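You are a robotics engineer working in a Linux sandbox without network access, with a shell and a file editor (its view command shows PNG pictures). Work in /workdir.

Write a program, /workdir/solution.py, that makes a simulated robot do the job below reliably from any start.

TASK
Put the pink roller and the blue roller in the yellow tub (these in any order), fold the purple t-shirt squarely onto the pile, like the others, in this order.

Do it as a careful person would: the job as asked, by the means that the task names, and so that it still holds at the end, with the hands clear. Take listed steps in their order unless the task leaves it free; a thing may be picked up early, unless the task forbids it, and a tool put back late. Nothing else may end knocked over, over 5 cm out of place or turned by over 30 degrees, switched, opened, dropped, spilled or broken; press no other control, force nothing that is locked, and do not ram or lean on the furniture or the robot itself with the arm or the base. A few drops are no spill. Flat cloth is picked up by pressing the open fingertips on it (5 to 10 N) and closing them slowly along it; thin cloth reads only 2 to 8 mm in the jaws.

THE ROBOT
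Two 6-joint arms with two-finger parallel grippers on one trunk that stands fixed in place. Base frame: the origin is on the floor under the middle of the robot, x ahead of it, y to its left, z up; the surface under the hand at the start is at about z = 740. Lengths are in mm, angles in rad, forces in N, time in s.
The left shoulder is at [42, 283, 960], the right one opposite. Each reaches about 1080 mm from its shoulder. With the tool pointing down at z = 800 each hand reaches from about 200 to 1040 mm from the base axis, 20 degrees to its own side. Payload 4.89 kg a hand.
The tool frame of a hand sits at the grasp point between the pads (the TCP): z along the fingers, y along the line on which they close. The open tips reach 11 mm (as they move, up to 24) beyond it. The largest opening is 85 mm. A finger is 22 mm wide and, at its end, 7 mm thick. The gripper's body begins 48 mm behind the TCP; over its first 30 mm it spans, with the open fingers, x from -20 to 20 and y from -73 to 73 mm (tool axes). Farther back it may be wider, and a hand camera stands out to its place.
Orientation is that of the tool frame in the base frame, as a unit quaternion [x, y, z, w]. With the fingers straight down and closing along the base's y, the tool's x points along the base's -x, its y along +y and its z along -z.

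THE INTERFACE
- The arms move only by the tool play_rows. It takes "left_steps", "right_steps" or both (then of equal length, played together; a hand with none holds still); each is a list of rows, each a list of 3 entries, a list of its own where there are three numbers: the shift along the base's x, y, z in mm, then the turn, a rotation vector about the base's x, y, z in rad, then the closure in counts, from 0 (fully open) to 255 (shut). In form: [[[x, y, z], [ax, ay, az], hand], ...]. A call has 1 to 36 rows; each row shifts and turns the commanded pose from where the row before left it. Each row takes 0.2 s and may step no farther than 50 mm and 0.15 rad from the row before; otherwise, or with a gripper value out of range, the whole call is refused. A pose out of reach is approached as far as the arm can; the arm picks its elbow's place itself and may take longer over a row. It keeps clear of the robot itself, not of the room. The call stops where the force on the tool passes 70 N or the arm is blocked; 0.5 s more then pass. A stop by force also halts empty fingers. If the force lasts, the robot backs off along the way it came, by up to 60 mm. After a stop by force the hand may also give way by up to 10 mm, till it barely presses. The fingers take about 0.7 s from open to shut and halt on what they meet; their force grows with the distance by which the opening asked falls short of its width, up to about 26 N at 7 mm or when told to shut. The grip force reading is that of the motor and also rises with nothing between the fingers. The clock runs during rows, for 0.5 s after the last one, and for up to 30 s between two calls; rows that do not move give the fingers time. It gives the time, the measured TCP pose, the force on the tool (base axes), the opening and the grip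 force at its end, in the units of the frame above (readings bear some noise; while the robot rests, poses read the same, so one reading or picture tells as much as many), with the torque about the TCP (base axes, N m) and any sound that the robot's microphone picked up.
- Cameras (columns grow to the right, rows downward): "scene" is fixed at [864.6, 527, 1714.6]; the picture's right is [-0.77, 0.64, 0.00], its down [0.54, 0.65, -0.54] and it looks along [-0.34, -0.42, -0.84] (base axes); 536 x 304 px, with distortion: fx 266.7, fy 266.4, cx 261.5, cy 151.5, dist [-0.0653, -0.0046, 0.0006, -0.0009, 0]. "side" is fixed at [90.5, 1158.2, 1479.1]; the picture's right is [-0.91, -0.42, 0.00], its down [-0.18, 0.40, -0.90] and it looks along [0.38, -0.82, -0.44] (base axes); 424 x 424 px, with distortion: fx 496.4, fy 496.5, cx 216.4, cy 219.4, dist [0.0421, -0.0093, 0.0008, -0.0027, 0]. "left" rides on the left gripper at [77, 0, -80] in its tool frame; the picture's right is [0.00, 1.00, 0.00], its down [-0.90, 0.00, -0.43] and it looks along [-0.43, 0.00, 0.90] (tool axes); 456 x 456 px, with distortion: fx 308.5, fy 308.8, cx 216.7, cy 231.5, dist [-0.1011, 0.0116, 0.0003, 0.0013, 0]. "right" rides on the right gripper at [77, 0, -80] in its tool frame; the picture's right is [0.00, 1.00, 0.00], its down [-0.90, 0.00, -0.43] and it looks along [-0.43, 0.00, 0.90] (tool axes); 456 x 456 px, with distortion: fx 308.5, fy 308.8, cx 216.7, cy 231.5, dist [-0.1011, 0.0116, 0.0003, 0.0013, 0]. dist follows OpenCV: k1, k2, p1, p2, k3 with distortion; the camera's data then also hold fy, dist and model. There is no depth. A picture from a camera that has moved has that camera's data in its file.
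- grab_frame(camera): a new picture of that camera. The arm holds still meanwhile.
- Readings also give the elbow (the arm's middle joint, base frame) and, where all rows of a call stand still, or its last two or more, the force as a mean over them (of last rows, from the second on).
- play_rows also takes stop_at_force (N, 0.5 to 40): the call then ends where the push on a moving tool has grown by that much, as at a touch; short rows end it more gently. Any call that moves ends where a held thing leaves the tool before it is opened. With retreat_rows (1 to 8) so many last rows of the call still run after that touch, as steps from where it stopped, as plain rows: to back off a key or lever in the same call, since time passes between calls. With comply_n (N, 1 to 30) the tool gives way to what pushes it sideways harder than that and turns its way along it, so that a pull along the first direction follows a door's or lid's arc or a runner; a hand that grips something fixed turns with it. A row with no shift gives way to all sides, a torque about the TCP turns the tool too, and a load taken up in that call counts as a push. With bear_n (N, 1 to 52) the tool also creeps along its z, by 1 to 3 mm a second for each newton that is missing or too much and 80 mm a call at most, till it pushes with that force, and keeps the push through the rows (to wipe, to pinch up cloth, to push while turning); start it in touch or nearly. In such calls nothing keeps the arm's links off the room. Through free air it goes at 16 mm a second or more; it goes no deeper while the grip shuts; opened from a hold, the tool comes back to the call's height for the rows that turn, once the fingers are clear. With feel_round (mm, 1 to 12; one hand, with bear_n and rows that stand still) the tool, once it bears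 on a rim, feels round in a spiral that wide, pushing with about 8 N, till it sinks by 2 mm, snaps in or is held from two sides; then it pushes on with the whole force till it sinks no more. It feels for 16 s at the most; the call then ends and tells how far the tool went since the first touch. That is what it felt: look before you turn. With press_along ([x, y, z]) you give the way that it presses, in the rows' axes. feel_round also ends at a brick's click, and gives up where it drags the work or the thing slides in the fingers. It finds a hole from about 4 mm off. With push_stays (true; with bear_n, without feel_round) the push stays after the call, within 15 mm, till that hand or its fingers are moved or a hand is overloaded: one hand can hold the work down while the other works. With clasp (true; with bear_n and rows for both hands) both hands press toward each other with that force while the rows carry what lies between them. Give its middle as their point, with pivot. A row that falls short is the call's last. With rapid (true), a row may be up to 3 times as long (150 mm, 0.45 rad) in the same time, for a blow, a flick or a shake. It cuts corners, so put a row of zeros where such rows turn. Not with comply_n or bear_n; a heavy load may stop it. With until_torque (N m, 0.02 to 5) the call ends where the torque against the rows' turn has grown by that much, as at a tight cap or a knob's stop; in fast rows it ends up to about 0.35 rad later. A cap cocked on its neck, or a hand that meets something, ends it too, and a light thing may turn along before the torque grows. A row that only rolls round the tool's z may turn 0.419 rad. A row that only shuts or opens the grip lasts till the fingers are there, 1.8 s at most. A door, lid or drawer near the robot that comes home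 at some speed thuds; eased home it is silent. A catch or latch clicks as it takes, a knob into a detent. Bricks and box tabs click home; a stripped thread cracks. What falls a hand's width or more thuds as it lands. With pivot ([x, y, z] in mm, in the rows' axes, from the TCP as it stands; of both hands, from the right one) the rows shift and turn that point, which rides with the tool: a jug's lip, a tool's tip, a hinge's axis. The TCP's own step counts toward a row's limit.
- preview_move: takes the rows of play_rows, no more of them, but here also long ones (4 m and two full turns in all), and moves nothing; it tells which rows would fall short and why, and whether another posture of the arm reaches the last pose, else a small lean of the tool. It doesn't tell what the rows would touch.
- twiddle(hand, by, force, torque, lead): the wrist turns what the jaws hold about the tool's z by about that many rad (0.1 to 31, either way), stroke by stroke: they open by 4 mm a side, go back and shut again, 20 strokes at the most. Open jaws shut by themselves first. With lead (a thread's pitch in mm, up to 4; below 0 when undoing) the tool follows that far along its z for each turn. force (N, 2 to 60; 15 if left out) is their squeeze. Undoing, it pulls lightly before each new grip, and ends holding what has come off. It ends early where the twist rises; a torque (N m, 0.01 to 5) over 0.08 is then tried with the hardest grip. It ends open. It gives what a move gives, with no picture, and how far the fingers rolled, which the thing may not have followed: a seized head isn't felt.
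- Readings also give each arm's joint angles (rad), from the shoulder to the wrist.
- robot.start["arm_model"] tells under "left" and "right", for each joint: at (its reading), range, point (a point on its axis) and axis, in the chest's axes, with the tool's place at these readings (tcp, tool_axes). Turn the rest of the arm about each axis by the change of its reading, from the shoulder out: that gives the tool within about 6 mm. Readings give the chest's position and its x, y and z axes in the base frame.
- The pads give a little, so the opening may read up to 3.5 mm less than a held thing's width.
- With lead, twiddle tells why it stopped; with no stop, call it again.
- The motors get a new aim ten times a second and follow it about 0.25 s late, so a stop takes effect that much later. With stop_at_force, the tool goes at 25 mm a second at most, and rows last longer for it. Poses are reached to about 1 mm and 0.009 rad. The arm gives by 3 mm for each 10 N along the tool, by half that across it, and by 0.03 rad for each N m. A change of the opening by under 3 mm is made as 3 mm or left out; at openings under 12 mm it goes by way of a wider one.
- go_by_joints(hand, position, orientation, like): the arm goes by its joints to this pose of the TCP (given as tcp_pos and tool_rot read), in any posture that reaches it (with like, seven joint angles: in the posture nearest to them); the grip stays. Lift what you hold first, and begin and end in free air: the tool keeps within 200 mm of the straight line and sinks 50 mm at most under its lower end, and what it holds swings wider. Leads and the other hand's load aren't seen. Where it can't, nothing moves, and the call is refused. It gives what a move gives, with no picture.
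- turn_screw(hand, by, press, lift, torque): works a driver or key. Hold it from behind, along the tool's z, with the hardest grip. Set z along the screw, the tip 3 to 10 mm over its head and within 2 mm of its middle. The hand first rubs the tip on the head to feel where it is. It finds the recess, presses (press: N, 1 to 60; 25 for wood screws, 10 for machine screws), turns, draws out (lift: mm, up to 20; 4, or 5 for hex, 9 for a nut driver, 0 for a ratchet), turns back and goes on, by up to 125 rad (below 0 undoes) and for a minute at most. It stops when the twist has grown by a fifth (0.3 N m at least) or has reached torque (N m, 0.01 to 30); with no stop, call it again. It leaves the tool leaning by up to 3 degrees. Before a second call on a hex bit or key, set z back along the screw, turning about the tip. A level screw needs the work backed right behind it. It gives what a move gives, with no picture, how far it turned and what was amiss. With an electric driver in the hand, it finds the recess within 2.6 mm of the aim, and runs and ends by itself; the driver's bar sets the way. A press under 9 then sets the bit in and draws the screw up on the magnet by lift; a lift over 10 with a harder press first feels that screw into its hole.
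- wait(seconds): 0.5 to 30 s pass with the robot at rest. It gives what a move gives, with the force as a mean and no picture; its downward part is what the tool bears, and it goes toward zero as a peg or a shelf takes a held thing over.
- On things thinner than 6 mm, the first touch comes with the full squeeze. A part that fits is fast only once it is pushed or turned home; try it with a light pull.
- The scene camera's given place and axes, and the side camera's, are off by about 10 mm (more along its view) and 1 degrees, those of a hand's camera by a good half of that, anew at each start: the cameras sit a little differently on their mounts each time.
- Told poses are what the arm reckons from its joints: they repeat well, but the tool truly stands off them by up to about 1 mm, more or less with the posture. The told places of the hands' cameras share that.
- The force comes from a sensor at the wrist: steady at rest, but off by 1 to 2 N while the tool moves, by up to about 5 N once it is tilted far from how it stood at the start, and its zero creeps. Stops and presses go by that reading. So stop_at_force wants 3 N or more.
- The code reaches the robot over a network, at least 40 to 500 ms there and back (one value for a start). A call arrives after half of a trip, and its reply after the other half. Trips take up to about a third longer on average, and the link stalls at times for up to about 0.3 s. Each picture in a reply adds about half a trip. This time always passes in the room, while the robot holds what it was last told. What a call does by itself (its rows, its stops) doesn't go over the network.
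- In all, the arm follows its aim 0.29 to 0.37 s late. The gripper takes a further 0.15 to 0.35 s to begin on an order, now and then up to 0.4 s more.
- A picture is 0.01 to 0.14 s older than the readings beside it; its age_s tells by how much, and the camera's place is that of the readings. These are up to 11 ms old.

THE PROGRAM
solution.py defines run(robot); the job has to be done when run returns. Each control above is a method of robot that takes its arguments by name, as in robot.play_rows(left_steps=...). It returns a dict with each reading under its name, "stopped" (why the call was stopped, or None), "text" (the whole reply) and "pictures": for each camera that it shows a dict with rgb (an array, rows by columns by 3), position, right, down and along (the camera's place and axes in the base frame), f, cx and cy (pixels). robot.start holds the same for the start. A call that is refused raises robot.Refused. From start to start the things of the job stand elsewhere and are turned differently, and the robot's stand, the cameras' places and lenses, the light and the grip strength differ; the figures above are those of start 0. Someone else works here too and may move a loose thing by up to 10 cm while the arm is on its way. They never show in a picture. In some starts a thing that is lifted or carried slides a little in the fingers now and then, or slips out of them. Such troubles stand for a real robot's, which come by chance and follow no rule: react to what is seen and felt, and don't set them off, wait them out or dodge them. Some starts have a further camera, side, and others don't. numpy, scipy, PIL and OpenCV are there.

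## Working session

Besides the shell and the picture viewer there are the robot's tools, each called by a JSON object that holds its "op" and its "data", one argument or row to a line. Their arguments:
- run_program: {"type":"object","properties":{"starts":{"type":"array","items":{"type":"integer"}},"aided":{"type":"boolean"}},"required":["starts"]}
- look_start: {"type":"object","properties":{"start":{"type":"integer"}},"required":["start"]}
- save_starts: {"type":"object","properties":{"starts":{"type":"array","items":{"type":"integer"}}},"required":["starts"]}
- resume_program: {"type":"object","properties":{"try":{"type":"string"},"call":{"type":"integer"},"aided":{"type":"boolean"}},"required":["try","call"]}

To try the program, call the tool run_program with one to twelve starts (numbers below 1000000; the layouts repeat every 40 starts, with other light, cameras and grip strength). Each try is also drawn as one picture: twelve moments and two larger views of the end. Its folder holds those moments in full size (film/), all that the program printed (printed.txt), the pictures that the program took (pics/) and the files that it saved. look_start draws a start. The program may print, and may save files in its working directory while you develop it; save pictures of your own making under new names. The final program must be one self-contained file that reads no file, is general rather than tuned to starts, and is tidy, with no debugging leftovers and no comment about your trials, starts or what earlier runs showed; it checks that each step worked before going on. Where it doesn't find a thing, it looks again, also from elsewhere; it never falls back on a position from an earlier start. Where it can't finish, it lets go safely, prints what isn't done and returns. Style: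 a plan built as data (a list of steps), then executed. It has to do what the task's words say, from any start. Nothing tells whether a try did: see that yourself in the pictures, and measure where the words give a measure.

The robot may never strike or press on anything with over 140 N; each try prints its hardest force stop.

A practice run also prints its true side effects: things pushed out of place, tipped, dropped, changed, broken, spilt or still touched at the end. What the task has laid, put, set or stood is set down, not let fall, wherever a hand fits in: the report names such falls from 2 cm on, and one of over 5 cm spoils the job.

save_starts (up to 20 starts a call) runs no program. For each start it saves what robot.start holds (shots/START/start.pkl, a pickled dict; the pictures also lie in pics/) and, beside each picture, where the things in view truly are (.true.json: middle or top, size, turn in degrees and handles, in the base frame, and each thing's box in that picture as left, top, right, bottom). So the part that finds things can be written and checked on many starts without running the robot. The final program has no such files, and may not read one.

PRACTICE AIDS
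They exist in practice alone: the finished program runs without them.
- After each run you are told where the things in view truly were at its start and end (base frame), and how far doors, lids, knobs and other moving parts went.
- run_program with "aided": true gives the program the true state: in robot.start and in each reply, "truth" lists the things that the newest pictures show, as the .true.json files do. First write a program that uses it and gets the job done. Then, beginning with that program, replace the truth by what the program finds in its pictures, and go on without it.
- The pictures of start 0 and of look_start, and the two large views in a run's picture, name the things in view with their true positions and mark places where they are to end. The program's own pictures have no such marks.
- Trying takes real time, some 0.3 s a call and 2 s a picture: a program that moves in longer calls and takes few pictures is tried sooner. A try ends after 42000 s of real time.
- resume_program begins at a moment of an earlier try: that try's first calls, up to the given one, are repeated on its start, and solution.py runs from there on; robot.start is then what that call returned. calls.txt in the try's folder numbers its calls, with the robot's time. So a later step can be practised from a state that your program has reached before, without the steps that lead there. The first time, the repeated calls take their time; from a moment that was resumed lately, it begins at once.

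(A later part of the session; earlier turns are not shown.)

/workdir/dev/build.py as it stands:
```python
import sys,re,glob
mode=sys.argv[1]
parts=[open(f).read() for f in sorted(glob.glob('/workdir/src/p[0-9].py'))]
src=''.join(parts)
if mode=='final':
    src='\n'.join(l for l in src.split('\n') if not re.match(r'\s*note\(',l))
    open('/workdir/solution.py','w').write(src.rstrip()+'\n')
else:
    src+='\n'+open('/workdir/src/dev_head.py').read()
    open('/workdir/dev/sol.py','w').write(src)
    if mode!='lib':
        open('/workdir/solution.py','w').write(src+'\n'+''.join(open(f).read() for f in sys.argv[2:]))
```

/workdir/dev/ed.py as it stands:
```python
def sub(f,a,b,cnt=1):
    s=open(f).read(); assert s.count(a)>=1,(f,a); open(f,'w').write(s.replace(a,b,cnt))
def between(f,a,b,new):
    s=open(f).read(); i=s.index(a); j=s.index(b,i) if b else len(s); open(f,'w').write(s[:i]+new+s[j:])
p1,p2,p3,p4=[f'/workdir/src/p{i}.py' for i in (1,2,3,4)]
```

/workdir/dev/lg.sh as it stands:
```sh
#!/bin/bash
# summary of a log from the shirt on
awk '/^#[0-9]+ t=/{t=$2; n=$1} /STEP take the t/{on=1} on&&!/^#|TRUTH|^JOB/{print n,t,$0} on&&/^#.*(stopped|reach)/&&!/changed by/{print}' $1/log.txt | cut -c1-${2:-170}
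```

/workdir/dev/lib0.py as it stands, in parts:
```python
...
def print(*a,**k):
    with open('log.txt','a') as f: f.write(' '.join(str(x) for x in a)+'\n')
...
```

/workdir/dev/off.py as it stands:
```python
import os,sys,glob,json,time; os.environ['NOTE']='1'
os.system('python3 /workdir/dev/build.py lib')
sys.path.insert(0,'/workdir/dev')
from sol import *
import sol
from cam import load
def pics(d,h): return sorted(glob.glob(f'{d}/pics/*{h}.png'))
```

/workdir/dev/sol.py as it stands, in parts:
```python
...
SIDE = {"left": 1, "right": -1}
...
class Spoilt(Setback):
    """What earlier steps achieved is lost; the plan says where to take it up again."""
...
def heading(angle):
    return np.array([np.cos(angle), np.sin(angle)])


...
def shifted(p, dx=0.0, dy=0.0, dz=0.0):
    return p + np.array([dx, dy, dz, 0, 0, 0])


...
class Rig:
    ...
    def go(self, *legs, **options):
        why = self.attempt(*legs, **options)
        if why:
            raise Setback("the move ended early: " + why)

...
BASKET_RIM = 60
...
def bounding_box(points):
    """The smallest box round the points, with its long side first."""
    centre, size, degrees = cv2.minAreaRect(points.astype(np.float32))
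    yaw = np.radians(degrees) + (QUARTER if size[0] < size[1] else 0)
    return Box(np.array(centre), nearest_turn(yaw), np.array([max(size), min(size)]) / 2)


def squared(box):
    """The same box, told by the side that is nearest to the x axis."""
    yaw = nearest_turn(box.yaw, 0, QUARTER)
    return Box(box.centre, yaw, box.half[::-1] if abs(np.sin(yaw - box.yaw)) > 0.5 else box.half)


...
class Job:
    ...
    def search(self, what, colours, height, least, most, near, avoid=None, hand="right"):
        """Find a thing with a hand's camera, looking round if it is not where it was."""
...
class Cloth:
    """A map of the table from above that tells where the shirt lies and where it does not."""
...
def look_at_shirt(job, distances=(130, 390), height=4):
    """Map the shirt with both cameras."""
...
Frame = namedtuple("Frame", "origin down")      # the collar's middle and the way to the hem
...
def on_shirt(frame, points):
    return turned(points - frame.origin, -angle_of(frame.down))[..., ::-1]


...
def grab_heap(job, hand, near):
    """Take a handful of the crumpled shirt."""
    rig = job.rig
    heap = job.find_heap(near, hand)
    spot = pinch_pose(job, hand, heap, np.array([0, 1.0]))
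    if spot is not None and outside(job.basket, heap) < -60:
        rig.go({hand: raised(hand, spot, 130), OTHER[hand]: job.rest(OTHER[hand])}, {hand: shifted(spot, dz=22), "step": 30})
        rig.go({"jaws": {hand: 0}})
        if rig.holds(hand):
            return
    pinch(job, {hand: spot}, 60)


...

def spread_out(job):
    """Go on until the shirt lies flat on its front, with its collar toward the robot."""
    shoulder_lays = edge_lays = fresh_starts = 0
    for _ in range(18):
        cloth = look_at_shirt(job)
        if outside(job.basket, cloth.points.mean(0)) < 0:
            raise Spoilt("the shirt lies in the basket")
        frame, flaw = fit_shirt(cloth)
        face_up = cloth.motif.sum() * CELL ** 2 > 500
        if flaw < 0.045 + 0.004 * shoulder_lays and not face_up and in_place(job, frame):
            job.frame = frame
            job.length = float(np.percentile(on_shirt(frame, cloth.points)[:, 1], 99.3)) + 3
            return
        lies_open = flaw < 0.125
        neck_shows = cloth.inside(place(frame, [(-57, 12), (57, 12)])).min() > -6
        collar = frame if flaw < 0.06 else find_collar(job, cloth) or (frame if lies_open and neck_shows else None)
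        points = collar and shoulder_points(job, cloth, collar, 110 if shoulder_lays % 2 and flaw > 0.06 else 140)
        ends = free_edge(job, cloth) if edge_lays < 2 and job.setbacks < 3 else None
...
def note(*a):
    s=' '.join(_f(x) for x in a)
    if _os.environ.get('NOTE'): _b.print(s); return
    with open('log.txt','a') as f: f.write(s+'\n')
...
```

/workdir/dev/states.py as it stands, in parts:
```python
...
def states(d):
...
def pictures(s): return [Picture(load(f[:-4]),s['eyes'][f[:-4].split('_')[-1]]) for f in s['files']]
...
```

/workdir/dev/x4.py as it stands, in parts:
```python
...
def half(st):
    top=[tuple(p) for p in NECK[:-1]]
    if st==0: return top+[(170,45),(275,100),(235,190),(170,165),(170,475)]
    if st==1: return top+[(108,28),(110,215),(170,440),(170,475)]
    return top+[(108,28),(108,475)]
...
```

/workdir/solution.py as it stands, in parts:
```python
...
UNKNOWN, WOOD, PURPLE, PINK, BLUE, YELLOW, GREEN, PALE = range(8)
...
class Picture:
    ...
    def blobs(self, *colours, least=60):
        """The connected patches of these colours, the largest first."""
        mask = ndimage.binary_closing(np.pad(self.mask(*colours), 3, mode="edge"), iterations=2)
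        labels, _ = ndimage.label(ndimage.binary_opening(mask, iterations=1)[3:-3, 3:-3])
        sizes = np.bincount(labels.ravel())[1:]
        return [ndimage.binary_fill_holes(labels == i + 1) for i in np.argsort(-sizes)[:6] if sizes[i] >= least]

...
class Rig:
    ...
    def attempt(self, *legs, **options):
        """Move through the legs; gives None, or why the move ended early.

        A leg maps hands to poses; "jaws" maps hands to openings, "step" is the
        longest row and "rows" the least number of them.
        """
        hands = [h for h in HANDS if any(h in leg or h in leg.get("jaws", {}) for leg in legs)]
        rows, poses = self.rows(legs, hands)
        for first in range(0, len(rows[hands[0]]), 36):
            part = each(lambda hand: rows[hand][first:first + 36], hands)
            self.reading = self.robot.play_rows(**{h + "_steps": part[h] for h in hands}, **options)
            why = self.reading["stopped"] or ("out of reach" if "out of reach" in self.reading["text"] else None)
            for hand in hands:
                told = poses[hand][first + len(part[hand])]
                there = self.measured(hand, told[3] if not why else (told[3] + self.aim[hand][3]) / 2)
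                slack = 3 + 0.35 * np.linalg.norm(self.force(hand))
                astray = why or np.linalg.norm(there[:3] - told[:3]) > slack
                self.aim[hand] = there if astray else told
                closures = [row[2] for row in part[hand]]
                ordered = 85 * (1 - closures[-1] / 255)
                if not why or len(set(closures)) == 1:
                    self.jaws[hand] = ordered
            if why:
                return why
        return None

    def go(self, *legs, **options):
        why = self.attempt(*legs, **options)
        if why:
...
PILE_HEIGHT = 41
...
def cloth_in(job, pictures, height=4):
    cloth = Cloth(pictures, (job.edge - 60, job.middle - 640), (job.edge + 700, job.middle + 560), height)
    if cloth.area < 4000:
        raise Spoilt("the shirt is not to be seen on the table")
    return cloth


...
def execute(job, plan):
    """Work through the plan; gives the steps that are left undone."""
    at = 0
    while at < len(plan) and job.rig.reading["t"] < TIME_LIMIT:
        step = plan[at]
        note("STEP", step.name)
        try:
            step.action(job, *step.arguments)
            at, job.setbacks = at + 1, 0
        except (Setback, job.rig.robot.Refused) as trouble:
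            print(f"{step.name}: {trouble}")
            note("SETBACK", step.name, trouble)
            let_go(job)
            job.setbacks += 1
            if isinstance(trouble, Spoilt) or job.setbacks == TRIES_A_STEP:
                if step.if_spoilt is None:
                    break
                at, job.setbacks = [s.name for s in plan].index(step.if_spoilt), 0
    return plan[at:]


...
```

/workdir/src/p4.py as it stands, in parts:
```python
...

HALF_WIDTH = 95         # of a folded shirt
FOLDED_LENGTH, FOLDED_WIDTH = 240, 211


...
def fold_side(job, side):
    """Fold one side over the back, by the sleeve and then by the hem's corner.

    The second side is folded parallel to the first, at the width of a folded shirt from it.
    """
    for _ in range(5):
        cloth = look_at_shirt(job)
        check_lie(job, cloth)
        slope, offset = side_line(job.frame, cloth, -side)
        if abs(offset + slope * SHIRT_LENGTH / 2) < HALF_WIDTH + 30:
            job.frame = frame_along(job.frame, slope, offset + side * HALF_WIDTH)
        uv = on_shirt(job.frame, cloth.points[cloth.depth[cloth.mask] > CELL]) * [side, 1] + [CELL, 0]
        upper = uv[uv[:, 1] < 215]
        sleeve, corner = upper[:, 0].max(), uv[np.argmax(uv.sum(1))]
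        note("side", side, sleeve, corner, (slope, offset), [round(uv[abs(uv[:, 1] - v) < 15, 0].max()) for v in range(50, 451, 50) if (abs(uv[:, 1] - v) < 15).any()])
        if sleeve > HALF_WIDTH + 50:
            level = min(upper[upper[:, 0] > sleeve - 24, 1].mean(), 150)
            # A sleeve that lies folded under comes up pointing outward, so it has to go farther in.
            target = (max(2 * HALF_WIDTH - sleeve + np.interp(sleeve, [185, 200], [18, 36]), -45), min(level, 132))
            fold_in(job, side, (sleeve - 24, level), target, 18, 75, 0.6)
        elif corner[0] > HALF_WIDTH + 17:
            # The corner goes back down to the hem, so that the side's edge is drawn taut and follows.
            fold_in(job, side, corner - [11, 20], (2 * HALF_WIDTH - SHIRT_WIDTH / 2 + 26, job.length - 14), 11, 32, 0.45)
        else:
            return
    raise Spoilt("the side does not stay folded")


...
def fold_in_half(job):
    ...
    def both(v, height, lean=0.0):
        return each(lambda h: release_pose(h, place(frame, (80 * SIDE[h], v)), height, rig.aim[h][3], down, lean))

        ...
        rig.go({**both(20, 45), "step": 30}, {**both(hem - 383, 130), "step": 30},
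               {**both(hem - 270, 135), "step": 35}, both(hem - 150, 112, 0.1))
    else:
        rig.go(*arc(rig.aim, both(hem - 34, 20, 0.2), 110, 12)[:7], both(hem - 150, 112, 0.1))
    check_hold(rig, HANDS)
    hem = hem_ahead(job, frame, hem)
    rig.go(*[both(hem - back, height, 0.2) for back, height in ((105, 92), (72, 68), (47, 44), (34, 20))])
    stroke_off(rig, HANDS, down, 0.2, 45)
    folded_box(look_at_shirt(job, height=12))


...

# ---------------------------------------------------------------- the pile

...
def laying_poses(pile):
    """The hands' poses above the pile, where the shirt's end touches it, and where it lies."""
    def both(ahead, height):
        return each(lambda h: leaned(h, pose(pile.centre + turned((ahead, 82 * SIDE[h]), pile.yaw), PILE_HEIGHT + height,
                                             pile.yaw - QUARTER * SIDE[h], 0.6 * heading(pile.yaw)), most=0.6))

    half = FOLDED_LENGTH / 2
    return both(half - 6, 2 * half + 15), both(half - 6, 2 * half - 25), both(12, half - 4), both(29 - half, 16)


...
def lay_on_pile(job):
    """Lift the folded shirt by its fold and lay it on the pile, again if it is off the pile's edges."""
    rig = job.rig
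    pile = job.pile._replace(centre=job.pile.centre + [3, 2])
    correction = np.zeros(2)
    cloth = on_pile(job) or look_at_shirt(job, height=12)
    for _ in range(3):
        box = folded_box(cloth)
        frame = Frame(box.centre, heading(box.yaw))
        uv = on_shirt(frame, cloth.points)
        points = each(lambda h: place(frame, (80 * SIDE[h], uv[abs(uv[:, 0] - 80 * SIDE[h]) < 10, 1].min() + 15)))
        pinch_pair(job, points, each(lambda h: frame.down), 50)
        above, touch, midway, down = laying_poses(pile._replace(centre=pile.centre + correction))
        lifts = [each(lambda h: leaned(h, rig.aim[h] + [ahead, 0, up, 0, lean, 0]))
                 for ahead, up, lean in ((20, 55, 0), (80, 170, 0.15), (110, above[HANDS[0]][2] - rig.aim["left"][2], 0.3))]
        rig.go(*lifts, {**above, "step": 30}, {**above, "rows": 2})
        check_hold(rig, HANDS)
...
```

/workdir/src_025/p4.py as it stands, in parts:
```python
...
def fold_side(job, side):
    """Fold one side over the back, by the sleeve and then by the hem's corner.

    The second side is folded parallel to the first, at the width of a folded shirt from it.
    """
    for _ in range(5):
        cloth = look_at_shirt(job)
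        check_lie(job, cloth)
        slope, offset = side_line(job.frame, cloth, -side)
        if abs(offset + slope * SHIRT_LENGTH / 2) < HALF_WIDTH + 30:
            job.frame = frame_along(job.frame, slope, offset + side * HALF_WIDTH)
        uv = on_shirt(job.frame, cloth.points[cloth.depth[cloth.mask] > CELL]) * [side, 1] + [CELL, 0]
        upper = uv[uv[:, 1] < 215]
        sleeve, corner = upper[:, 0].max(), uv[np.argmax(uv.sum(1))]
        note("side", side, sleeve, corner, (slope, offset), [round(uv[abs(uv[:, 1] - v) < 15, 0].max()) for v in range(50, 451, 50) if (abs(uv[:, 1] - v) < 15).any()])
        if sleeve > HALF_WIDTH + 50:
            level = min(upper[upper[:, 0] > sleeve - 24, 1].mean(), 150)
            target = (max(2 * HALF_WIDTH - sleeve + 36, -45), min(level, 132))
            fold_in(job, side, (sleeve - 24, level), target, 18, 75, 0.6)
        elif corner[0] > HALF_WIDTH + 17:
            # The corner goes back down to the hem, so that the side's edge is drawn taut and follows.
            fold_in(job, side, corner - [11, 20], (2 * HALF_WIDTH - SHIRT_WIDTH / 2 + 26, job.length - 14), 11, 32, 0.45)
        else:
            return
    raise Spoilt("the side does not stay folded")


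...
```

View /workdir/v/a.png

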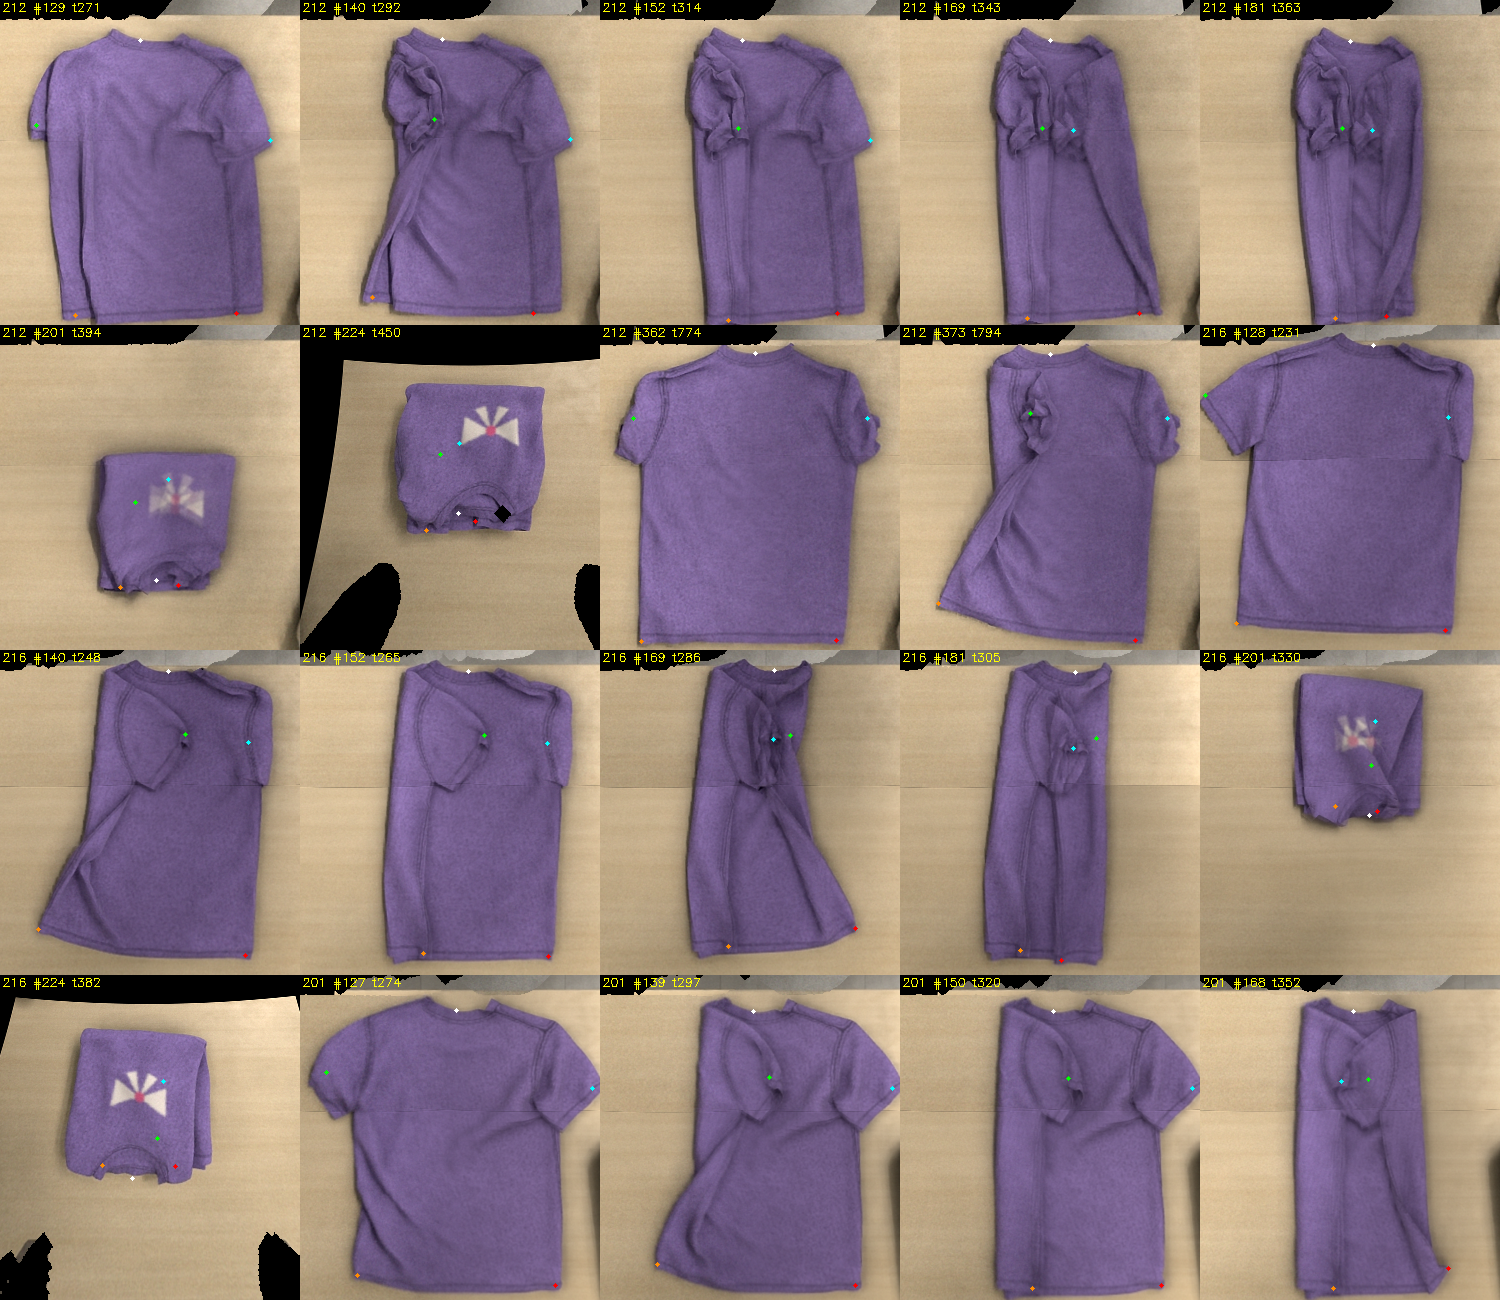

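```bash
cd /workdir && cat dev/states.py | head -60; cat > dev/t38.py <<'EOF'
import re,sys,glob
for d in sorted(glob.glob('runs/02[457]_*')):
    L=open(d+'/log.txt').read().split('\n'); fl=[]; out=''; new=False
    for l in L:
        if l.startswith('fit'): fl.append(float(re.search(r'\]\) (\S+) area',l).group(1))); mot=int(float(l.split()[-1]))>500; fl[-1]='%.3f%s'%(fl[-1],'u' if mot else '')
        if l.startswith('STEP fold its right'): out+=' '.join(f for f in fl if float(f[:5])<.16)+' | '; fl=[]; new=True
        if l.startswith('STEP fold its left'): new=True
        if l.startswith('side') and new: out+=l.split()[2]+' '; new=False
        if l.startswith('package'): pk=re.search(r'\[(\d+) (\d+)\]\) (\S+)$',l).groups(); last='%dx%d %s'%(2*int(pk[0]),2*int(pk[1]),pk[2])
        if l.startswith('on pile'): out+='=> '+last+' '
        if l.startswith('SETBACK') and 'squarely' in l: out+='=> BAD '+last+' '
    print(d[5:],out)
EOF
python3 dev/t38.py
```

```text
exec(open('/workdir/dev/off.py').read())
import pickle,re
def states(d):
    J=pickle.load(open(d+'/job.pkl','rb')); L=open(d+'/log.txt').read().split('\n'); out=[]
    eyes=each(lambda h:Eye())
    for h in HANDS: eyes[h].offset,eyes[h].wood=J[h][0],list(J[h][1])
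    files=sorted(f for f in glob.glob(d+'/pics/*.png') if not os.path.basename(f).startswith('000')); k=0; truth=neck=None; t=n=0; step=''; looked=False
    for l in L:
        m=re.match(r'#(\d+) t=([\d.]+)',l)
        if m: n,t=int(m[1]),float(m[2]); looked=False
        m=re.match(r'#(\d+) picture (\w+)',l)
        if m: k+=1; n=int(m[1])
        if l.startswith('STEP'): step=l[5:]
        if 'TRUTH purple' in l:
            truth=np.array(eval(re.sub(r'(?<=[\d)]) (?=[-\d(])',',',l[l.index('('):l.index('neck')])),float)
            neck=np.array(l[l.index('neck')+6:l.index(') open')].split(),float)
        base=dict(truth=truth,neck=neck,eyes=eyes,edge=J['edge'],dir=d,t=t,n=n,step=step)
        if l.startswith('LOOKED'):
            w=l.split(); out.append(dict(base,files=files[k-int(w[1]):k],middle=float(w[3]),kind='look')); looked=True
        if l.startswith('package') and step.startswith('lay') and not looked: out.append(dict(base,files=files[k-1:k],middle=J['middle'],kind='pile'))
    return out
def pictures(s): return [Picture(load(f[:-4]),s['eyes'][f[:-4].split('_')[-1]]) for f in s['files']]
def render(P,lo,hi,cell=2.,height=4):
    g=np.stack(np.meshgrid(np.arange(lo[0],hi[0],cell),np.arange(lo[1],hi[1],cell),indexing='ij'),-1); acc=0;W=1e-9
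    for p in P:
        at=p.pixels(g,height).astype('f4'); ok=~ndimage.binary_dilation(ndimage.binary_opening(p.mask(UNKNOWN),iterations=3),iterations=8)
        w=cv2.remap(ok.astype('f4'),at[...,0],at[...,1],1)[...,None]/(1+((g-p.mounted()[0][:2])**2).sum(-1,keepdims=True)/250**2)**4
        r0,b0,l0=np.median(p.eye.wood,0); gain=200/np.exp(l0)*np.array([1,np.exp(r0-.12),np.exp(r0-b0-.34)])
        acc=acc+w*cv2.remap(p.rgb,at[...,0],at[...,1],2)*gain; W=W+w
    return np.clip(acc/W,0,255).astype('u1')[...,::-1].copy()
def tile(ims,cols,out='/workdir/v/a.png'):
    while len(ims)%cols: ims.append(ims[0]*0)
    cv2.imwrite(out,np.vstack([np.hstack(ims[i:i+cols]) for i in range(0,len(ims),cols)]))
def show(s,cell=3.,half=(290,330),centre=None,height=4):
    c=np.array((s['edge']+half[0]-40,s['middle']) if centre is None else centre,float); lo=np.round(c-half)
    im=render(pictures(s),lo,lo+2*np.array(half),cell,height)
    if s['truth'] is not None:
        for i,p in enumerate([*s['truth'],s['neck']]):
            cv2.circle(im,tuple(int(v) for v in ((p[:2]-lo)/cell)[::-1]),2,[(0,0,255),(0,140,255),(0,255,0),(255,255,0),(255,255,255)][i],-1)
    cv2.putText(im,f"{s['dir'].split('start')[-1]} #{s['n']} t{s['t']:.0f}",(2,11),0,.4,(0,255,255),1); return im
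024_start120 0.079u 0.017 | 220 225 => BAD 238x246 0.909 
024_start122 0.146u 0.074 0.070 0.028 | 219 212 => BAD 234x258 0.905 
024_start123 0.107u 0.012 | 217 221 => 240x232 0.921 
024_start125 0.027 | 261 199 => 236x226 0.919 
024_start128 0.042u 0.016 | 219 225 => 238x228 0.938 
024_start129 0.108u 0.029 | 206 207 => BAD 244x240 0.907 
024_start130 0.020 | 245 212 => 244x222 0.9 
024_start133 0.053 0.074 0.071 0.013 | 196 183 => 240x232 0.902 
024_start138 0.049u 0.076 0.071 0.048 | 238 171 => BAD 244x240 0.885 
024_start139 0.025 | 239 210 => 240x232 0.903 
024_start142 0.016 | 230 196 => 232x234 0.934 
024_start145 0.024 | 228 245 => BAD 240x244 0.903 
025_start151 0.091u 0.075 0.127u 0.036 | 204 230 => 236x226 0.901 
025_start152 0.127u 0.063 0.079 0.043 | 228 223 => 244x216 0.921 
025_start153 0.030 | 220 193 => 242x206 0.922 
025_start154 0.086u 0.090 0.079 0.025 | 218 218 98 97 97 
025_start155 0.077u 0.053 0.059 0.034 | 229 261 => 240x228 0.896 
025_start156 0.033u 0.105 0.104 0.091 0.087u 0.066 0.054 0.027 | 211 
025_start159 0.134 0.111 0.061 0.058 | 184 179 => 248x222 0.875 => 256x232 0.87 
025_start160 0.079u 0.120 0.059 0.030 | 187 228 => 236x212 0.918 
025_start162 0.066u 0.015 | 228 217 => 236x226 0.937 
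025_start169 0.116 0.080 0.023 0.108 0.065u 0.022 | 224 
025_start178 0.075u 0.078 0.144 0.081 0.061 | 205 203 => 240x212 0.936 
025_start185 0.075u 0.033u 0.015 | 202 244 => 242x220 0.909 
027_start201 0.120u 0.060 0.034 | 238 233 => 238x230 0.926 
027_start204 0.056 0.028 | 226 230 => 236x222 0.905 
027_start206 0.111u 0.021 | 210 211 => 246x216 0.906 
027_start207 0.019 | 222 242 => 238x216 0.914 
027_start209 0.086u 0.029 | 227 232 => 242x226 0.89 
027_start211 0.114 0.079u 0.026 | 232 211 => 250x222 0.923 
027_start212 0.110u 0.059 0.051 | 191 188 => BAD 240x238 0.915 0.157 0.123u 0.015 | 210 
027_start214 0.053u 0.015 | 215 223 => 244x222 0.932 
027_start215 0.150u 0.114 0.066 0.015 | 239 213 => 240x208 0.922 
027_start216 0.029u 0.015 | 254 189 => 240x234 0.89 
027_start234 0.022 | 220 225 => 250x226 0.887 
027_start236 0.134 0.015u 0.030 | 247 250 => 244x216 0.909 
```

```bash
cd /workdir && dev/lg.sh runs/027_start216 150 | grep -E "side|fold |strip|hem|package" | tail -22;  dev/lg.sh runs/027_start212 150 | grep -E "side|fold |strip|hem|package" | head -24; for d in runs/027_*; do grep -h "^strip" $d/log.txt; done
```

```text
#120 t=226.3 STEP fold its right side in
#126 t=230.6 side -1 254 [174 472] (-0.046 186) (192 248 245 206 168 171 175 175 176)
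#132 t=238.7 fold right (230 125) (-28 125) [616 40 758 -0.0541 -0.0325 -0.599]
#138 t=247.8 side -1 105 [176 444] (-0.0417 184) (95 98 101 105 108 123 148 166 176)
#144 t=255.9 fold right [165 424] (46 461) [948 -51 751 -0.352 0.353 -0.211]
#150 t=265.2 side -1 104 [83 489] (-0.0356 183) (95 100 102 104 105 106 107 105 98)
#150 t=265.2 STEP fold its left side in
#156 t=270.4 side 1 189 [177 467] (-0.0138 -100) (184 187 189 186 178 179 179 181 182)
#161 t=277.5 fold left (165 126) (24 126) [618 30 758 -0.0679 0.0407 0.599]
#167 t=286.3 side 1 80 [177 421] (-0.0112 -85) (72 71 67 80 92 118 155 176 152)
#173 t=294.3 fold left [166 401] (46 461) [954 34 751 0.381 0.384 0.18]
#179 t=304.8 side 1 82 [96 476] (-0.028 -90) (70 75 76 82 89 94 98 100 102)
#179 t=304.8 STEP fold it in half
#185 t=309.1 strip ([734 -4.89] -0.0357 [242 97])
#191 t=321.3 hem 251 301 244
#199 t=330.5 package ([638 12] -0.0345 [119 102]) 0.897
#214 t=356.9 package ([638 12] -0.0588 [118 103]) 0.905
#223 t=381.5 package ([884 -201] -0.0599 [120 117]) 0.89
#121 t=263.7 STEP fold its right side in
#127 t=270.8 side -1 191 [157 458] (-0.027 178) (158 183 191 164 165 165 161 158 157)
#132 t=279.2 fold right (167 133) (24 132) [498 -58 758 0.0706 0.0423 -0.599]
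#138 t=291.5 side -1 98 [153 432] (-0.032 179) (88 97 93 86 97 110 133 152 115)
#144 t=302.0 fold right [142 412] (46 458) [824 -60 751 -0.38 -0.0537 -0.365]
#150 t=314.4 side -1 92 [86 473] (-0.018 176) (82 91 91 90 91 89 88 87 85)
#150 t=314.4 STEP fold its left side in
#156 t=322.2 side 1 188 [155 469] (0.00949 -91) (142 167 181 188 159 160 160 160 159)
#161 t=331.1 fold left (164 150) (24 132) [494 -5.3 758 -0.0555 0.0333 0.599]
#167 t=342.8 side 1 124 [152 470] (-0.0245 -85) (101 110 116 124 126 135 139 148 152)
#173 t=352.4 fold left [141 450] (46 458) [819 40 751 0.435 0.00631 0.412]
#179 t=362.7 side 1 107 [68 468] (0.0221 -97) (100 106 107 103 100 94 85 74 71)
#179 t=362.7 STEP fold it in half
#185 t=369.5 strip ([607 -14] 0.0278 [237 101])
#191 t=382.4 hem 377 288 378
#199 t=394.3 package ([640 -8.02] -0.04 [115 110]) 0.887
#214 t=422.8 package ([640 -7.59] -0.0294 [113 111]) 0.893
#223 t=450.3 package ([731 -377] 0 [120 119]) 0.915
#354 t=765.7 STEP fold its right side in
#360 t=773.6 side -1 210 [165 477] (-0.116 209) (176 193 208 187 168 169 168 167 168)
#365 t=782.1 fold right (186 150) (16 132) [490 -50 758 0.0831 0.0498 -0.598]
#371 t=793.5 side -1 96 [168 419] (-0.124 209) (94 96 90 85 96 124 149 168 110)
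#376 t=802.0 fold right [157 399] (46 460) [817 -87 751 -0.525 -0.134 -0.349]
#379 t=810.2     try: note('UNDONE',[s.name for s in execute(job,[wrap(s) for s in PLAN])]); robot.side()
strip ([709 4.92] -0.0263 [241 98])
strip ([466 -52] 0.119 [239 100])
strip ([663 -5.21] 0.00952 [241 101])
strip ([738 -22] -0.0526 [242 95])
strip ([664 6.1] 0.075 [238 98])
strip ([511 -3.88] 0.0552 [240 99])
strip ([607 -14] 0.0278 [237 101])
strip ([575 -44] -0.05 [238 100])
strip ([663 -74] 0 [240 97])
strip ([734 -4.89] -0.0357 [242 97])
strip ([572 -140] 0.0605 [240 100])
strip ([454 -9.64] -0.0798 [243 99])
```

```bash
cd /workdir && cat > dev/t39.py <<'EOF'
exec(open('/workdir/dev/states.py').read())
from multiprocessing import Pool
def one(d):
    S=states(d); H=[s for s in S if s['step']=='fold it in half']
    if not H: return ''
    s=H[0]; c=Cloth(pictures(s),(s['edge']-60,s['middle']-640),(s['edge']+700,s['middle']+560)); b=bounding_box(c.points)
    f=Frame(b.centre-b.half[0]*heading(b.yaw),heading(b.yaw)); uv=on_shirt(f,c.points)
    lv=np.arange(60,450,20); w=np.array([np.ptp(uv[abs(uv[:,1]-v)<10,0]) for v in lv])
    r='%s fill %.3f w top %.0f mid %.0f low %.0f hem %.0f min %.0f max %.0f'%(d[5:],c.area/4/b.half.prod(),w[:4].mean(),w[7:11].mean(),w[13:17].mean(),w[-3:].mean(),w.min(),w.max())
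    for s in H[1:2]+[s for s in S if s['kind']=='pile'][:1]:
        h=53 if s['kind']=='pile' else 12
        c=Cloth(pictures(s),(s['edge']-60,s['middle']-640),(s['edge']+700,s['middle']+560),h); b=squared(bounding_box(c.points))
        uv=on_shirt(Frame(b.centre,heading(b.yaw)),c.points); m=on_shirt(Frame(b.centre,heading(b.yaw)),c.grid[c.motif])
        r+=' | %.0fx%.0f w %s motif %s'%(*2*b.half,[round(np.ptp(uv[abs(uv[:,1]-v)<10,0])) for v in (-90,-30,30,75)],np.median(m,0).round() if len(m) else None)
    return r
for r in Pool(2).map(one,sorted(sum([glob.glob(a) for a in sys.argv[1:]],[]))): print(r)
EOF
python3 dev/t39.py 'runs/025_*' 'runs/027_*'
```

```text
025_start151 fill 0.900 w top 190 mid 194 low 175 hem 161 min 159 max 195 | 234x202 w [200, 198, 192, 192] motif [  9. -31.] | 237x227 w [206, 218, 221, 227] motif [  8. -37.]
025_start152 fill 0.928 w top 176 mid 191 low 190 hem 186 min 171 max 192 | 235x201 w [194, 198, 198, 198] motif [  3. -27.] | 244x216 w [200, 204, 214, 216] motif [  0. -32.]
025_start153 fill 0.889 w top 176 mid 184 low 179 hem 180 min 172 max 186 | 227x197 w [194, 194, 186, 190] motif [  2. -20.] | 243x207 w [200, 199, 205, 205] motif [  2. -30.]

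025_start155 fill 0.870 w top 177 mid 193 low 200 hem 200 min 173 max 203 | 238x213 w [208, 211, 212, 208] motif [-11. -22.] | 240x228 w [206, 216, 222, 218] motif [ -2. -33.]

025_start159 fill 0.903 w top 176 mid 189 low 194 hem 184 min 168 max 196 | 242x218 w [204, 217, 206, 202] motif [ -9. -30.] | 248x222 w [203, 221, 207, 208] motif [ -4. -41.]
025_start160 fill 0.903 w top 185 mid 188 low 196 hem 203 min 182 max 203 | 224x209 w [193, 202, 207, 208] motif [-26. -30.] | 236x212 w [194, 202, 208, 209] motif [-21. -46.]
025_start162 fill 0.916 w top 192 mid 197 low 193 hem 186 min 182 max 199 | 228x220 w [216, 220, 212, 210] motif [  8. -18.] | 235x226 w [217, 223, 223, 226] motif [  7. -33.]

025_start178 fill 0.904 w top 180 mid 188 low 178 hem 174 min 169 max 190 | 249x196 w [195, 190, 179, 187] motif [ -4. -29.] | 241x212 w [201, 205, 206, 207] motif [ -2. -39.]
025_start185 fill 0.872 w top 175 mid 188 low 197 hem 201 min 171 max 203 | 240x218 w [199, 208, 215, 218] motif [ 13. -27.] | 242x220 w [204, 208, 212, 220] motif [ 12. -29.]
027_start201 fill 0.877 w top 191 mid 192 low 166 hem 156 min 155 max 195 | 233x206 w [205, 197, 184, 178] motif [-10. -22.] | 239x231 w [210, 220, 226, 230] motif [ -7. -32.]
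027_start204 fill 0.917 w top 192 mid 193 low 182 hem 190 min 176 max 193 | 228x204 w [195, 197, 190, 200] motif [ -3. -29.] | 236x222 w [200, 206, 212, 222] motif [  9. -38.]
027_start206 fill 0.890 w top 190 mid 190 low 186 hem 189 min 184 max 194 | 230x208 w [202, 204, 202, 208] motif [ 14. -25.] | 245x216 w [199, 201, 209, 215] motif [  5. -43.]
027_start207 fill 0.909 w top 185 mid 190 low 177 hem 161 min 156 max 191 | 233x196 w [195, 190, 182, 178] motif [ 15. -30.] | 237x217 w [197, 202, 210, 216] motif [ -0. -40.]
027_start209 fill 0.886 w top 189 mid 182 low 174 hem 182 min 168 max 190 | 232x194 w [188, 189, 184, 190] motif [  4. -23.] | 241x226 w [194, 201, 212, 224] motif [  2. -43.]
027_start211 fill 0.902 w top 188 mid 190 low 183 hem 182 min 180 max 191 | 230x198 w [195, 193, 192, 197] motif [ -2. -29.] | 251x221 w [204, 206, 217, 220] motif [ -1. -47.]
027_start212 fill 0.869 w top 199 mid 198 low 177 hem 161 min 160 max 202 | 228x220 w [218, 209, 206, 192] motif [ 25. -35.] | 240x238 w [220, 234, 234, 220] motif [ 33. -48.]
027_start214 fill 0.888 w top 194 mid 196 low 172 hem 172 min 169 max 199 | 228x206 w [204, 200, 198, 194] motif [  1. -38.] | 244x221 w [213, 213, 219, 220] motif [  7. -56.]
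027_start215 fill 0.909 w top 183 mid 188 low 182 hem 185 min 180 max 190 | 232x200 w [194, 192, 200, 200] motif [ -7. -34.] | 240x208 w [194, 194, 202, 206] motif [  4. -42.]
027_start216 fill 0.894 w top 166 mid 181 low 194 hem 189 min 160 max 195 | 239x205 w [200, 202, 202, 201] motif [ -7. -23.] | 240x235 w [201, 217, 228, 235] motif [ -2. -17.]
027_start234 fill 0.915 w top 189 mid 194 low 188 hem 187 min 186 max 194 | 228x198 w [198, 193, 193, 190] motif [ 13. -29.] | 250x226 w [202, 210, 222, 226] motif [ 19. -47.]
027_start236 fill 0.912 w top 182 mid 187 low 192 hem 197 min 179 max 198 | 241x201 w [195, 201, 199, 198] motif [  4. -36.] | 244x216 w [190, 198, 210, 216] motif [ -4. -48.]
```

```bash
cd /workdir && grep -h SETBACK runs/02[0-7]_*/log.txt | cut -c1-110 | sort | uniq -c | sort -rn | head -30; python3 - <<'EOF'
import re,glob,numpy as np
for d in sorted(glob.glob('runs/02[457]_*')):
    L=open(d+'/log.txt').read().split('\n'); R=[];T=[]
    for l in L:
        if l.startswith('edge ') and 'rollers' in l: S=[np.array(m.split(),float) for m in re.findall(r'\d:\[([^\]]+)\]',l)]
        m=re.match(r'roller \(\[([^\]]+)\]',l)
        if m: R.append(np.array(m[1].split(),float))
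        m=re.match(r'tub \(\[([^\]]+)\]',l)
        if m: T.append(np.array(m[1].split(),float))
    dr=max(min(np.linalg.norm(r-s) for s in S) for r in R); dt=max(np.linalg.norm(t-T[0]) for t in T)
    if dr>15 or dt>12 or len(R)>2: print(d,len(R),dr.round(),dt.round())
EOF
```

```text
    122 SETBACK take the t-shirt out the move ended early: out of reach
      8 SETBACK shoulders the move ended early: out of reach
      6 SETBACK spread the t-shirt out the move ended early: out of reach
      6 SETBACK lay the t-shirt on the pile the shirt is not folded squarely
      5 SETBACK fold it in half the shirt is not folded squarely
      4 SETBACK fold its left side in the left hand has no cloth
      2 SETBACK spread the t-shirt out the shirt is not to be seen on the table
      2 SETBACK shoulders none
      1 SETBACK take the t-shirt out the shirt is not to be seen on the table
      1 SETBACK shoulders the move ended early: stopped in row 29 (right hand): the force on the tool passed its limit
      1 SETBACK shoulders the move ended early: stopped in row 28 (right hand): the force on the tool passed its limit
      1 SETBACK fold its right side in the side does not stay folded
runs/025_start154 2 17.0 2.0
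```

```bash
cd /workdir && for d in runs/027_*; do echo $d $(grep -h "^roller" $d/log.txt | cut -c8-19 | tr '\n' ' ') $(grep -h "^basket" $d/log.txt | head -1| cut -c1-70); done; grep -l "SETBACK take the t-shirt out the move" runs/02*/log.txt; grep -h -i -E "slip|slid|left the|leaves" runs/0[12]*/log.txt | grep -v "^STEP\|^slide\|^JOB\|UNDONE" | cut -c1-200 | head
```

```text
runs/027_start201 ([642 -165] ([641 -288] basket ([805 364] 0.0963 [136 126]) heap [788 386]
runs/027_start204 ([362 -219] ([343 -333] basket ([594 317] -0.0618 [136 126]) heap [581 342]
runs/027_start206 ([654 -173] ([587 -228] basket ([760 410] 0.0587 [136 126]) heap [744 432]
runs/027_start207 ([756 -173] ([646 -187] basket ([905 413] 0.0242 [137 127]) heap [883 437]
runs/027_start209 ([605 -131] ([593 -212] basket ([808 422] 0.0406 [136 125]) heap [791 446]
runs/027_start211 ([485 -175] ([420 -198] basket ([694 365] 0.139 [136 125]) heap [675 387]
runs/027_start212 ([591 -199] ([502 -170] basket ([753 351] -0.355 [136 126]) heap [748 376]
runs/027_start214 ([547 -216] ([449 -291] basket ([738 330] 0.121 [134 124]) heap [720 352]
runs/027_start215 ([610 -217] ([549 -309] basket ([755 307] 0.179 [136 126]) heap [737 329]
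runs/027_start216 ([737 -127] ([645 -136] basket ([861 437] -0.00405 [136 126]) heap [843 461]
runs/027_start234 ([532 -373] ([471 -384] basket ([720 240] 0.031 [137 127]) heap [705 263]
runs/027_start236 ([427 -168] ([357 -213] basket ([606 403] 0.202 [135 125]) heap [587 424]
runs/021_start107/log.txt
runs/024_start120/log.txt
runs/024_start122/log.txt
runs/024_start129/log.txt
runs/024_start138/log.txt
{"left": {"at": [0.21729, 0.06039, 0.0, 1.67848, 1.7387, 1.57097, 0.21712], "range": [[-2.96706, 2.96706], [-1.65806, 1.95477], [0.0, 0.0], [0.03491, 2.86234], [-1.15192, 4.76475], [-2.96706, 2.96706]
{"left": {"at": [0.07522, 0.09093, 0.0, 1.66225, 1.75615, 1.56957, 0.07645], "range": [[-2.96706, 2.96706], [-1.65806, 1.95477], [0.0, 0.0], [0.03491, 2.86234], [-1.15192, 4.76475], [-2.96706, 2.96706
{"left": {"at": [0.25447, 0.10681, 0.0, 1.67133, 1.77849, 1.57062, 0.25499], "range": [[-2.96706, 2.96706], [-1.65806, 1.95477], [0.0, 0.0], [0.03491, 2.86234], [-1.15192, 4.76475], [-2.96706, 2.96706
{"left": {"at": [0.09547, 0.37839, 0.0, 1.48545, 1.86384, 1.57097, 0.09495], "range": [[-2.96706, 2.96706], [-1.65806, 1.95477], [0.0, 0.0], [0.03491, 2.86234], [-1.15192, 4.76475], [-2.96706, 2.96706
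{"left": {"at": [-0.07767, 0.19129, 0.0, 1.64707, 1.83783, 1.57062, -0.07592], "range": [[-2.96706, 2.96706], [-1.65806, 1.95477], [0.0, 0.0], [0.03491, 2.86234], [-1.15192, 4.76475], [-2.96706, 2.967
{"left": {"at": [0.23789, 0.12654, 0.0, 1.79751, 1.92457, 1.5708, 0.23876], "range": [[-2.96706, 2.96706], [-1.65806, 1.95477], [0.0, 0.0], [0.03491, 2.86234], [-1.15192, 4.76475], [-2.96706, 2.96706]
{"left": {"at": [0.25796, 0.32027, 0.0, 1.48894, 1.80973, 1.56975, 0.25813], "range": [[-2.96706, 2.96706], [-1.65806, 1.95477], [0.0, 0.0], [0.03491, 2.86234], [-1.15192, 4.76475], [-2.96706, 2.96706
{"left": {"at": [0.37402, 0.22096, 0.0, 1.46311, 1.68512, 1.57027, 0.37437], "range": [[-2.96706, 2.96706], [-1.65806, 1.95477], [0.0, 0.0], [0.03491, 2.86234], [-1.15192, 4.76475], [-2.96706, 2.96706
{"left": {"at": [-0.24801, 0.25098, 0.0, 1.63014, 1.88112, 1.56923, -0.24766], "range": [[-2.96706, 2.96706], [-1.65806, 1.95477], [0.0, 0.0], [0.03491, 2.86234], [-1.15192, 4.76475], [-2.96706, 2.967
{"left": {"at": [0.24487, 0.09128, 0.0, 1.66435, 1.7565, 1.57027, 0.24155], "range": [[-2.96706, 2.96706], [-1.65806, 1.95477], [0.0, 0.0], [0.03491, 2.86234], [-1.15192, 4.76475], [-2.96706, 2.96706]
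```

```bash
cd /workdir && grep -A2 -h "^basket" runs/027_*/log.txt | grep "^#" | grep -v "o=[0-9]\.[0-9] *$" | cut -c1-120 | head -14; rm -rf src_027; cp -r src src_027; cat > /tmp/e2.py <<'EOF'
exec(open('/workdir/dev/ed.py').read())
sub(p4,'''            # A sleeve that lies folded under comes up pointing outward, so it has to go farther in.
            target = (max(2 * HALF_WIDTH - sleeve + np.interp(sleeve, [185, 200], [18, 36]), -45), min(level, 132))
''','''            target = (max(2 * HALF_WIDTH - sleeve + 36, -45), min(level, 132))
''')
sub(p4,'''HALF_WIDTH = 95         # of a folded shirt
FOLDED_LENGTH, FOLDED_WIDTH = 240, 211
''','''HALF_WIDTH = 93         # of the strip that is left when both sides are folded in
GRIP = 79               # from its middle to where each hand takes it
FOLDED_SIZE = np.array([234, 199])
PILED_SIZE = np.array([242, 213])       # it loosens a little while it is carried
''')
s=open(p4).read()
s=s.replace('80 * SIDE[h]','GRIP * SIDE[h]').replace('82 * SIDE[h]','GRIP * SIDE[h]')
open(p4,'w').write(s)
sub(p4,'    half = FOLDED_LENGTH / 2\n','    half = PILED_SIZE[0] / 2\n')
sub(p4,'both(half - 6, 2 * half + 15), both(half - 6, 2 * half - 25), both(12, half - 4), both(29 - half, 16)','both(half - 7, 2 * half + 13), both(half - 7, 2 * half - 27), both(12, half - 5), both(29 - half, 16)')
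between(p4,'    folded_box(look_at_shirt(job, height=12))','# ---------------------------------------------------------------- the pile','''    folded_box(look_at_shirt(job, height=12), FOLDED_SIZE)


def folded_box(cloth, size, play=21):
    """The box of the folded shirt, if it is square and of this size."""
    box = squared(bounding_box(cloth.points))
    fill = cloth.area / (4 * box.half.prod())
    note("package", box, fill)
    if abs(2 * box.half - size).max() > play or fill < 0.85:
        raise Spoilt("the shirt is not folded squarely")
    return box


''')
sub(p4,'''        box = folded_box(cloth)
        frame''','''        box = folded_box(cloth, (FOLDED_SIZE + PILED_SIZE) / 2, 30)
        frame''')
sub(p4,'''        box = folded_box(cloth)
        off''','''        box = folded_box(cloth, PILED_SIZE)
        off''')
# sleeves
sub(p3,'''def spread_out(job):''','''def sleeve_flaw(frame, cloth):
    """What is added to the shirt's flaw if a sleeve lies folded under it."""
    uv = on_shirt(frame, cloth.points)
    reach = min((side * uv[uv[:, 1] < 215, 0]).max(initial=0) for side in (1, -1))
    return np.interp(reach, [190, 200], [0.04, 0])


def spread_out(job):''')
sub(p3,'    for _ in range(18):\n','    for rounds in range(18):\n')
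sub(p3,'if flaw < 0.045 + 0.004 * shoulder_lays and not','if flaw + sleeve_flaw(frame, cloth) < 0.033 + 0.003 * rounds and not')
# guarded way into the basket
sub(p3,'''{hand: shifted(spot, dz=22), "step": 30})
''','''{hand: shifted(spot, dz=BASKET_RIM)})
        rig.go({hand: shifted(spot, dz=22)}, stop_at_force=20)
''')
EOF
python3 /tmp/e2.py; grep -n "GRIP\|FOLDED_" src/p4.py
```

```text
#55 t=100.3 rows=8 real=107 l:[788 387 786] F[0.1 -0.2 0.8] o=85.3 r:[554 -428 1094] F[0.2 0 -1.3] o=85.3  
#55 t=89.9 rows=8 real=84 l:[581 342 786] F[0.3 -0.1 0.2] o=85.2 r:[429 -430 1094] F[-0.6 -0.1 0.4] o=85.2  
#55 t=78.0 rows=8 real=98 l:[744 433 786] F[-0.2 0 0.7] o=85.2 r:[528 -428 1094] F[-0.1 0.4 0] o=85.2  
#55 t=87.2 rows=8 real=83 l:[884 437 786] F[-0.2 0.2 -0.1] o=85.2 r:[579 -429 1093] F[0.7 0.3 -0.4] o=85.2  
#55 t=80.8 rows=8 real=81 l:[792 446 785] F[0.4 -0.4 0.5] o=85.1 r:[530 -430 1094] F[0.1 0.2 -0.2] o=84.8  
#55 t=90.0 rows=8 real=104 l:[675 387 786] F[-0.7 -0.2 0.6] o=85.3 r:[454 -429 1094] F[-0.3 -0.4 0.3] o=84.8  
#55 t=98.3 rows=8 real=113 l:[747 377 786] F[-0.2 -0.2 0.8] o=85.1 r:[501 -429 1094] F[0.7 -0.1 0.2] o=85.1  
#56 t=102.3 rows=1 real=224 l:[748 377 787] F[-0.5 -0.2 3] o=11.7  
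#231 t=462.4 rows=6 real=3567 l:[501 400 1092] F[-1.3 0.1 0] o=45.1 r:[720 -379 822] F[0.5 -0.1 1.1] o=60.5  
#232 t=464.4 rows=1 real=3605 r:[721 -379 809] F[0 1.5 4.5] o=61.2 {stop_at_force:12} stopped in row 1 (right hand): the
#250 t=511.2 rows=7 real=3893 l:[400 105 781] F[-0.5 0 2.2] o=60.1 r:[502 -460 1093] F[0.6 0.3 0.7] o=85.1  
#251 t=513.1 rows=1 real=3917 l:[401 104 773] F[-2 0 5.5] o=60.5 {stop_at_force:12} stopped in row 1 (left hand): the fo
#55 t=89.1 rows=8 real=97 l:[719 352 786] F[0 0.1 0.5] o=85.2 r:[477 -430 1093] F[-0.1 0.3 0] o=85.2  
#55 t=83.0 rows=8 real=83 l:[736 328 786] F[0.2 0.4 0.7] o=85.3 r:[528 -428 1094] F[0.4 -0.2 0.3] o=85.3  
4:GRIP = 79               # from its middle to where each hand takes it
5:FOLDED_SIZE = np.array([234, 199])
127:        return each(lambda h: release_pose(h, place(frame, (GRIP * SIDE[h], v)), height, rig.aim[h][3], down, lean))
129:    pinch_pair(job, each(lambda h: place(frame, (GRIP * SIDE[h], 40))), each(lambda h: down), 50)
141:    folded_box(look_at_shirt(job, height=12), FOLDED_SIZE)
162:        return each(lambda h: leaned(h, pose(pile.centre + turned((ahead, GRIP * SIDE[h]), pile.yaw), PILE_HEIGHT + height,
254:        box = folded_box(cloth, (FOLDED_SIZE + PILED_SIZE) / 2, 30)
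257:        points = each(lambda h: place(frame, (GRIP * SIDE[h], uv[abs(uv[:, 0] - GRIP * SIDE[h]) < 10, 1].min() + 15)))
```

```bash
cd /workdir && cat > /tmp/e3.py <<'EOF'
exec(open('/workdir/dev/ed.py').read())
sub(p4,'''        return None
    return cloth_in(job, [picture], PILE_HEIGHT + 12)''','''        return None
    if picture.blobs(PINK, GREEN, least=6000):
        raise Spoilt("the shirt does not cover the pile")
    return cloth_in(job, [picture], PILE_HEIGHT + 12)''')
sub(p4,'''        except (Setback, job.rig.robot.Refused) as trouble:
''','''        except (Setback, job.rig.robot.Refused, ValueError) as trouble:     # ValueError: nothing to measure in a picture
''')
EOF
python3 /tmp/e3.py; python3 dev/build.py lib; cat > dev/t40.py <<'EOF'
exec(open('/workdir/dev/states.py').read())
for d in sorted(glob.glob('runs/02[57]_*')):
    for s in states(d):
        if s['kind']=='pile': p=pictures(s)[0]; print(d[5:],[int(b.sum()) for b in p.blobs(PINK,GREEN)],end='; ')
EOF
python3 dev/t40.py; python3 dev/build.py final; python3 -m pyflakes solution.py 2>&1 | head; awk 'length>130' solution.py | wc -l; wc solution.py; grep -n "note" solution.py
```

```text
025_start151 [238]; 025_start152 [291, 210]; 025_start153 [290, 234]; 025_start155 [245]; 025_start159 [2283, 151]; 025_start159 [2283, 151]; 025_start159 [189]; 025_start160 [592, 302, 97]; 025_start162 [264]; 025_start178 [285]; 025_start185 [275]; 027_start201 [248]; 027_start204 [242]; 027_start206 [277]; 027_start207 [254]; 027_start209 [271, 67]; 027_start211 [260]; 027_start212 [255]; 027_start214 [278]; 027_start215 [257]; 027_start216 [207]; 027_start234 [233]; 027_start236 [256]; 
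python3.13: No module named pyflakes
2
 1460  8428 67709 solution.py
511:        """Where the crumpled shirt is thickest; the basket is noted if it lies in that."""
```

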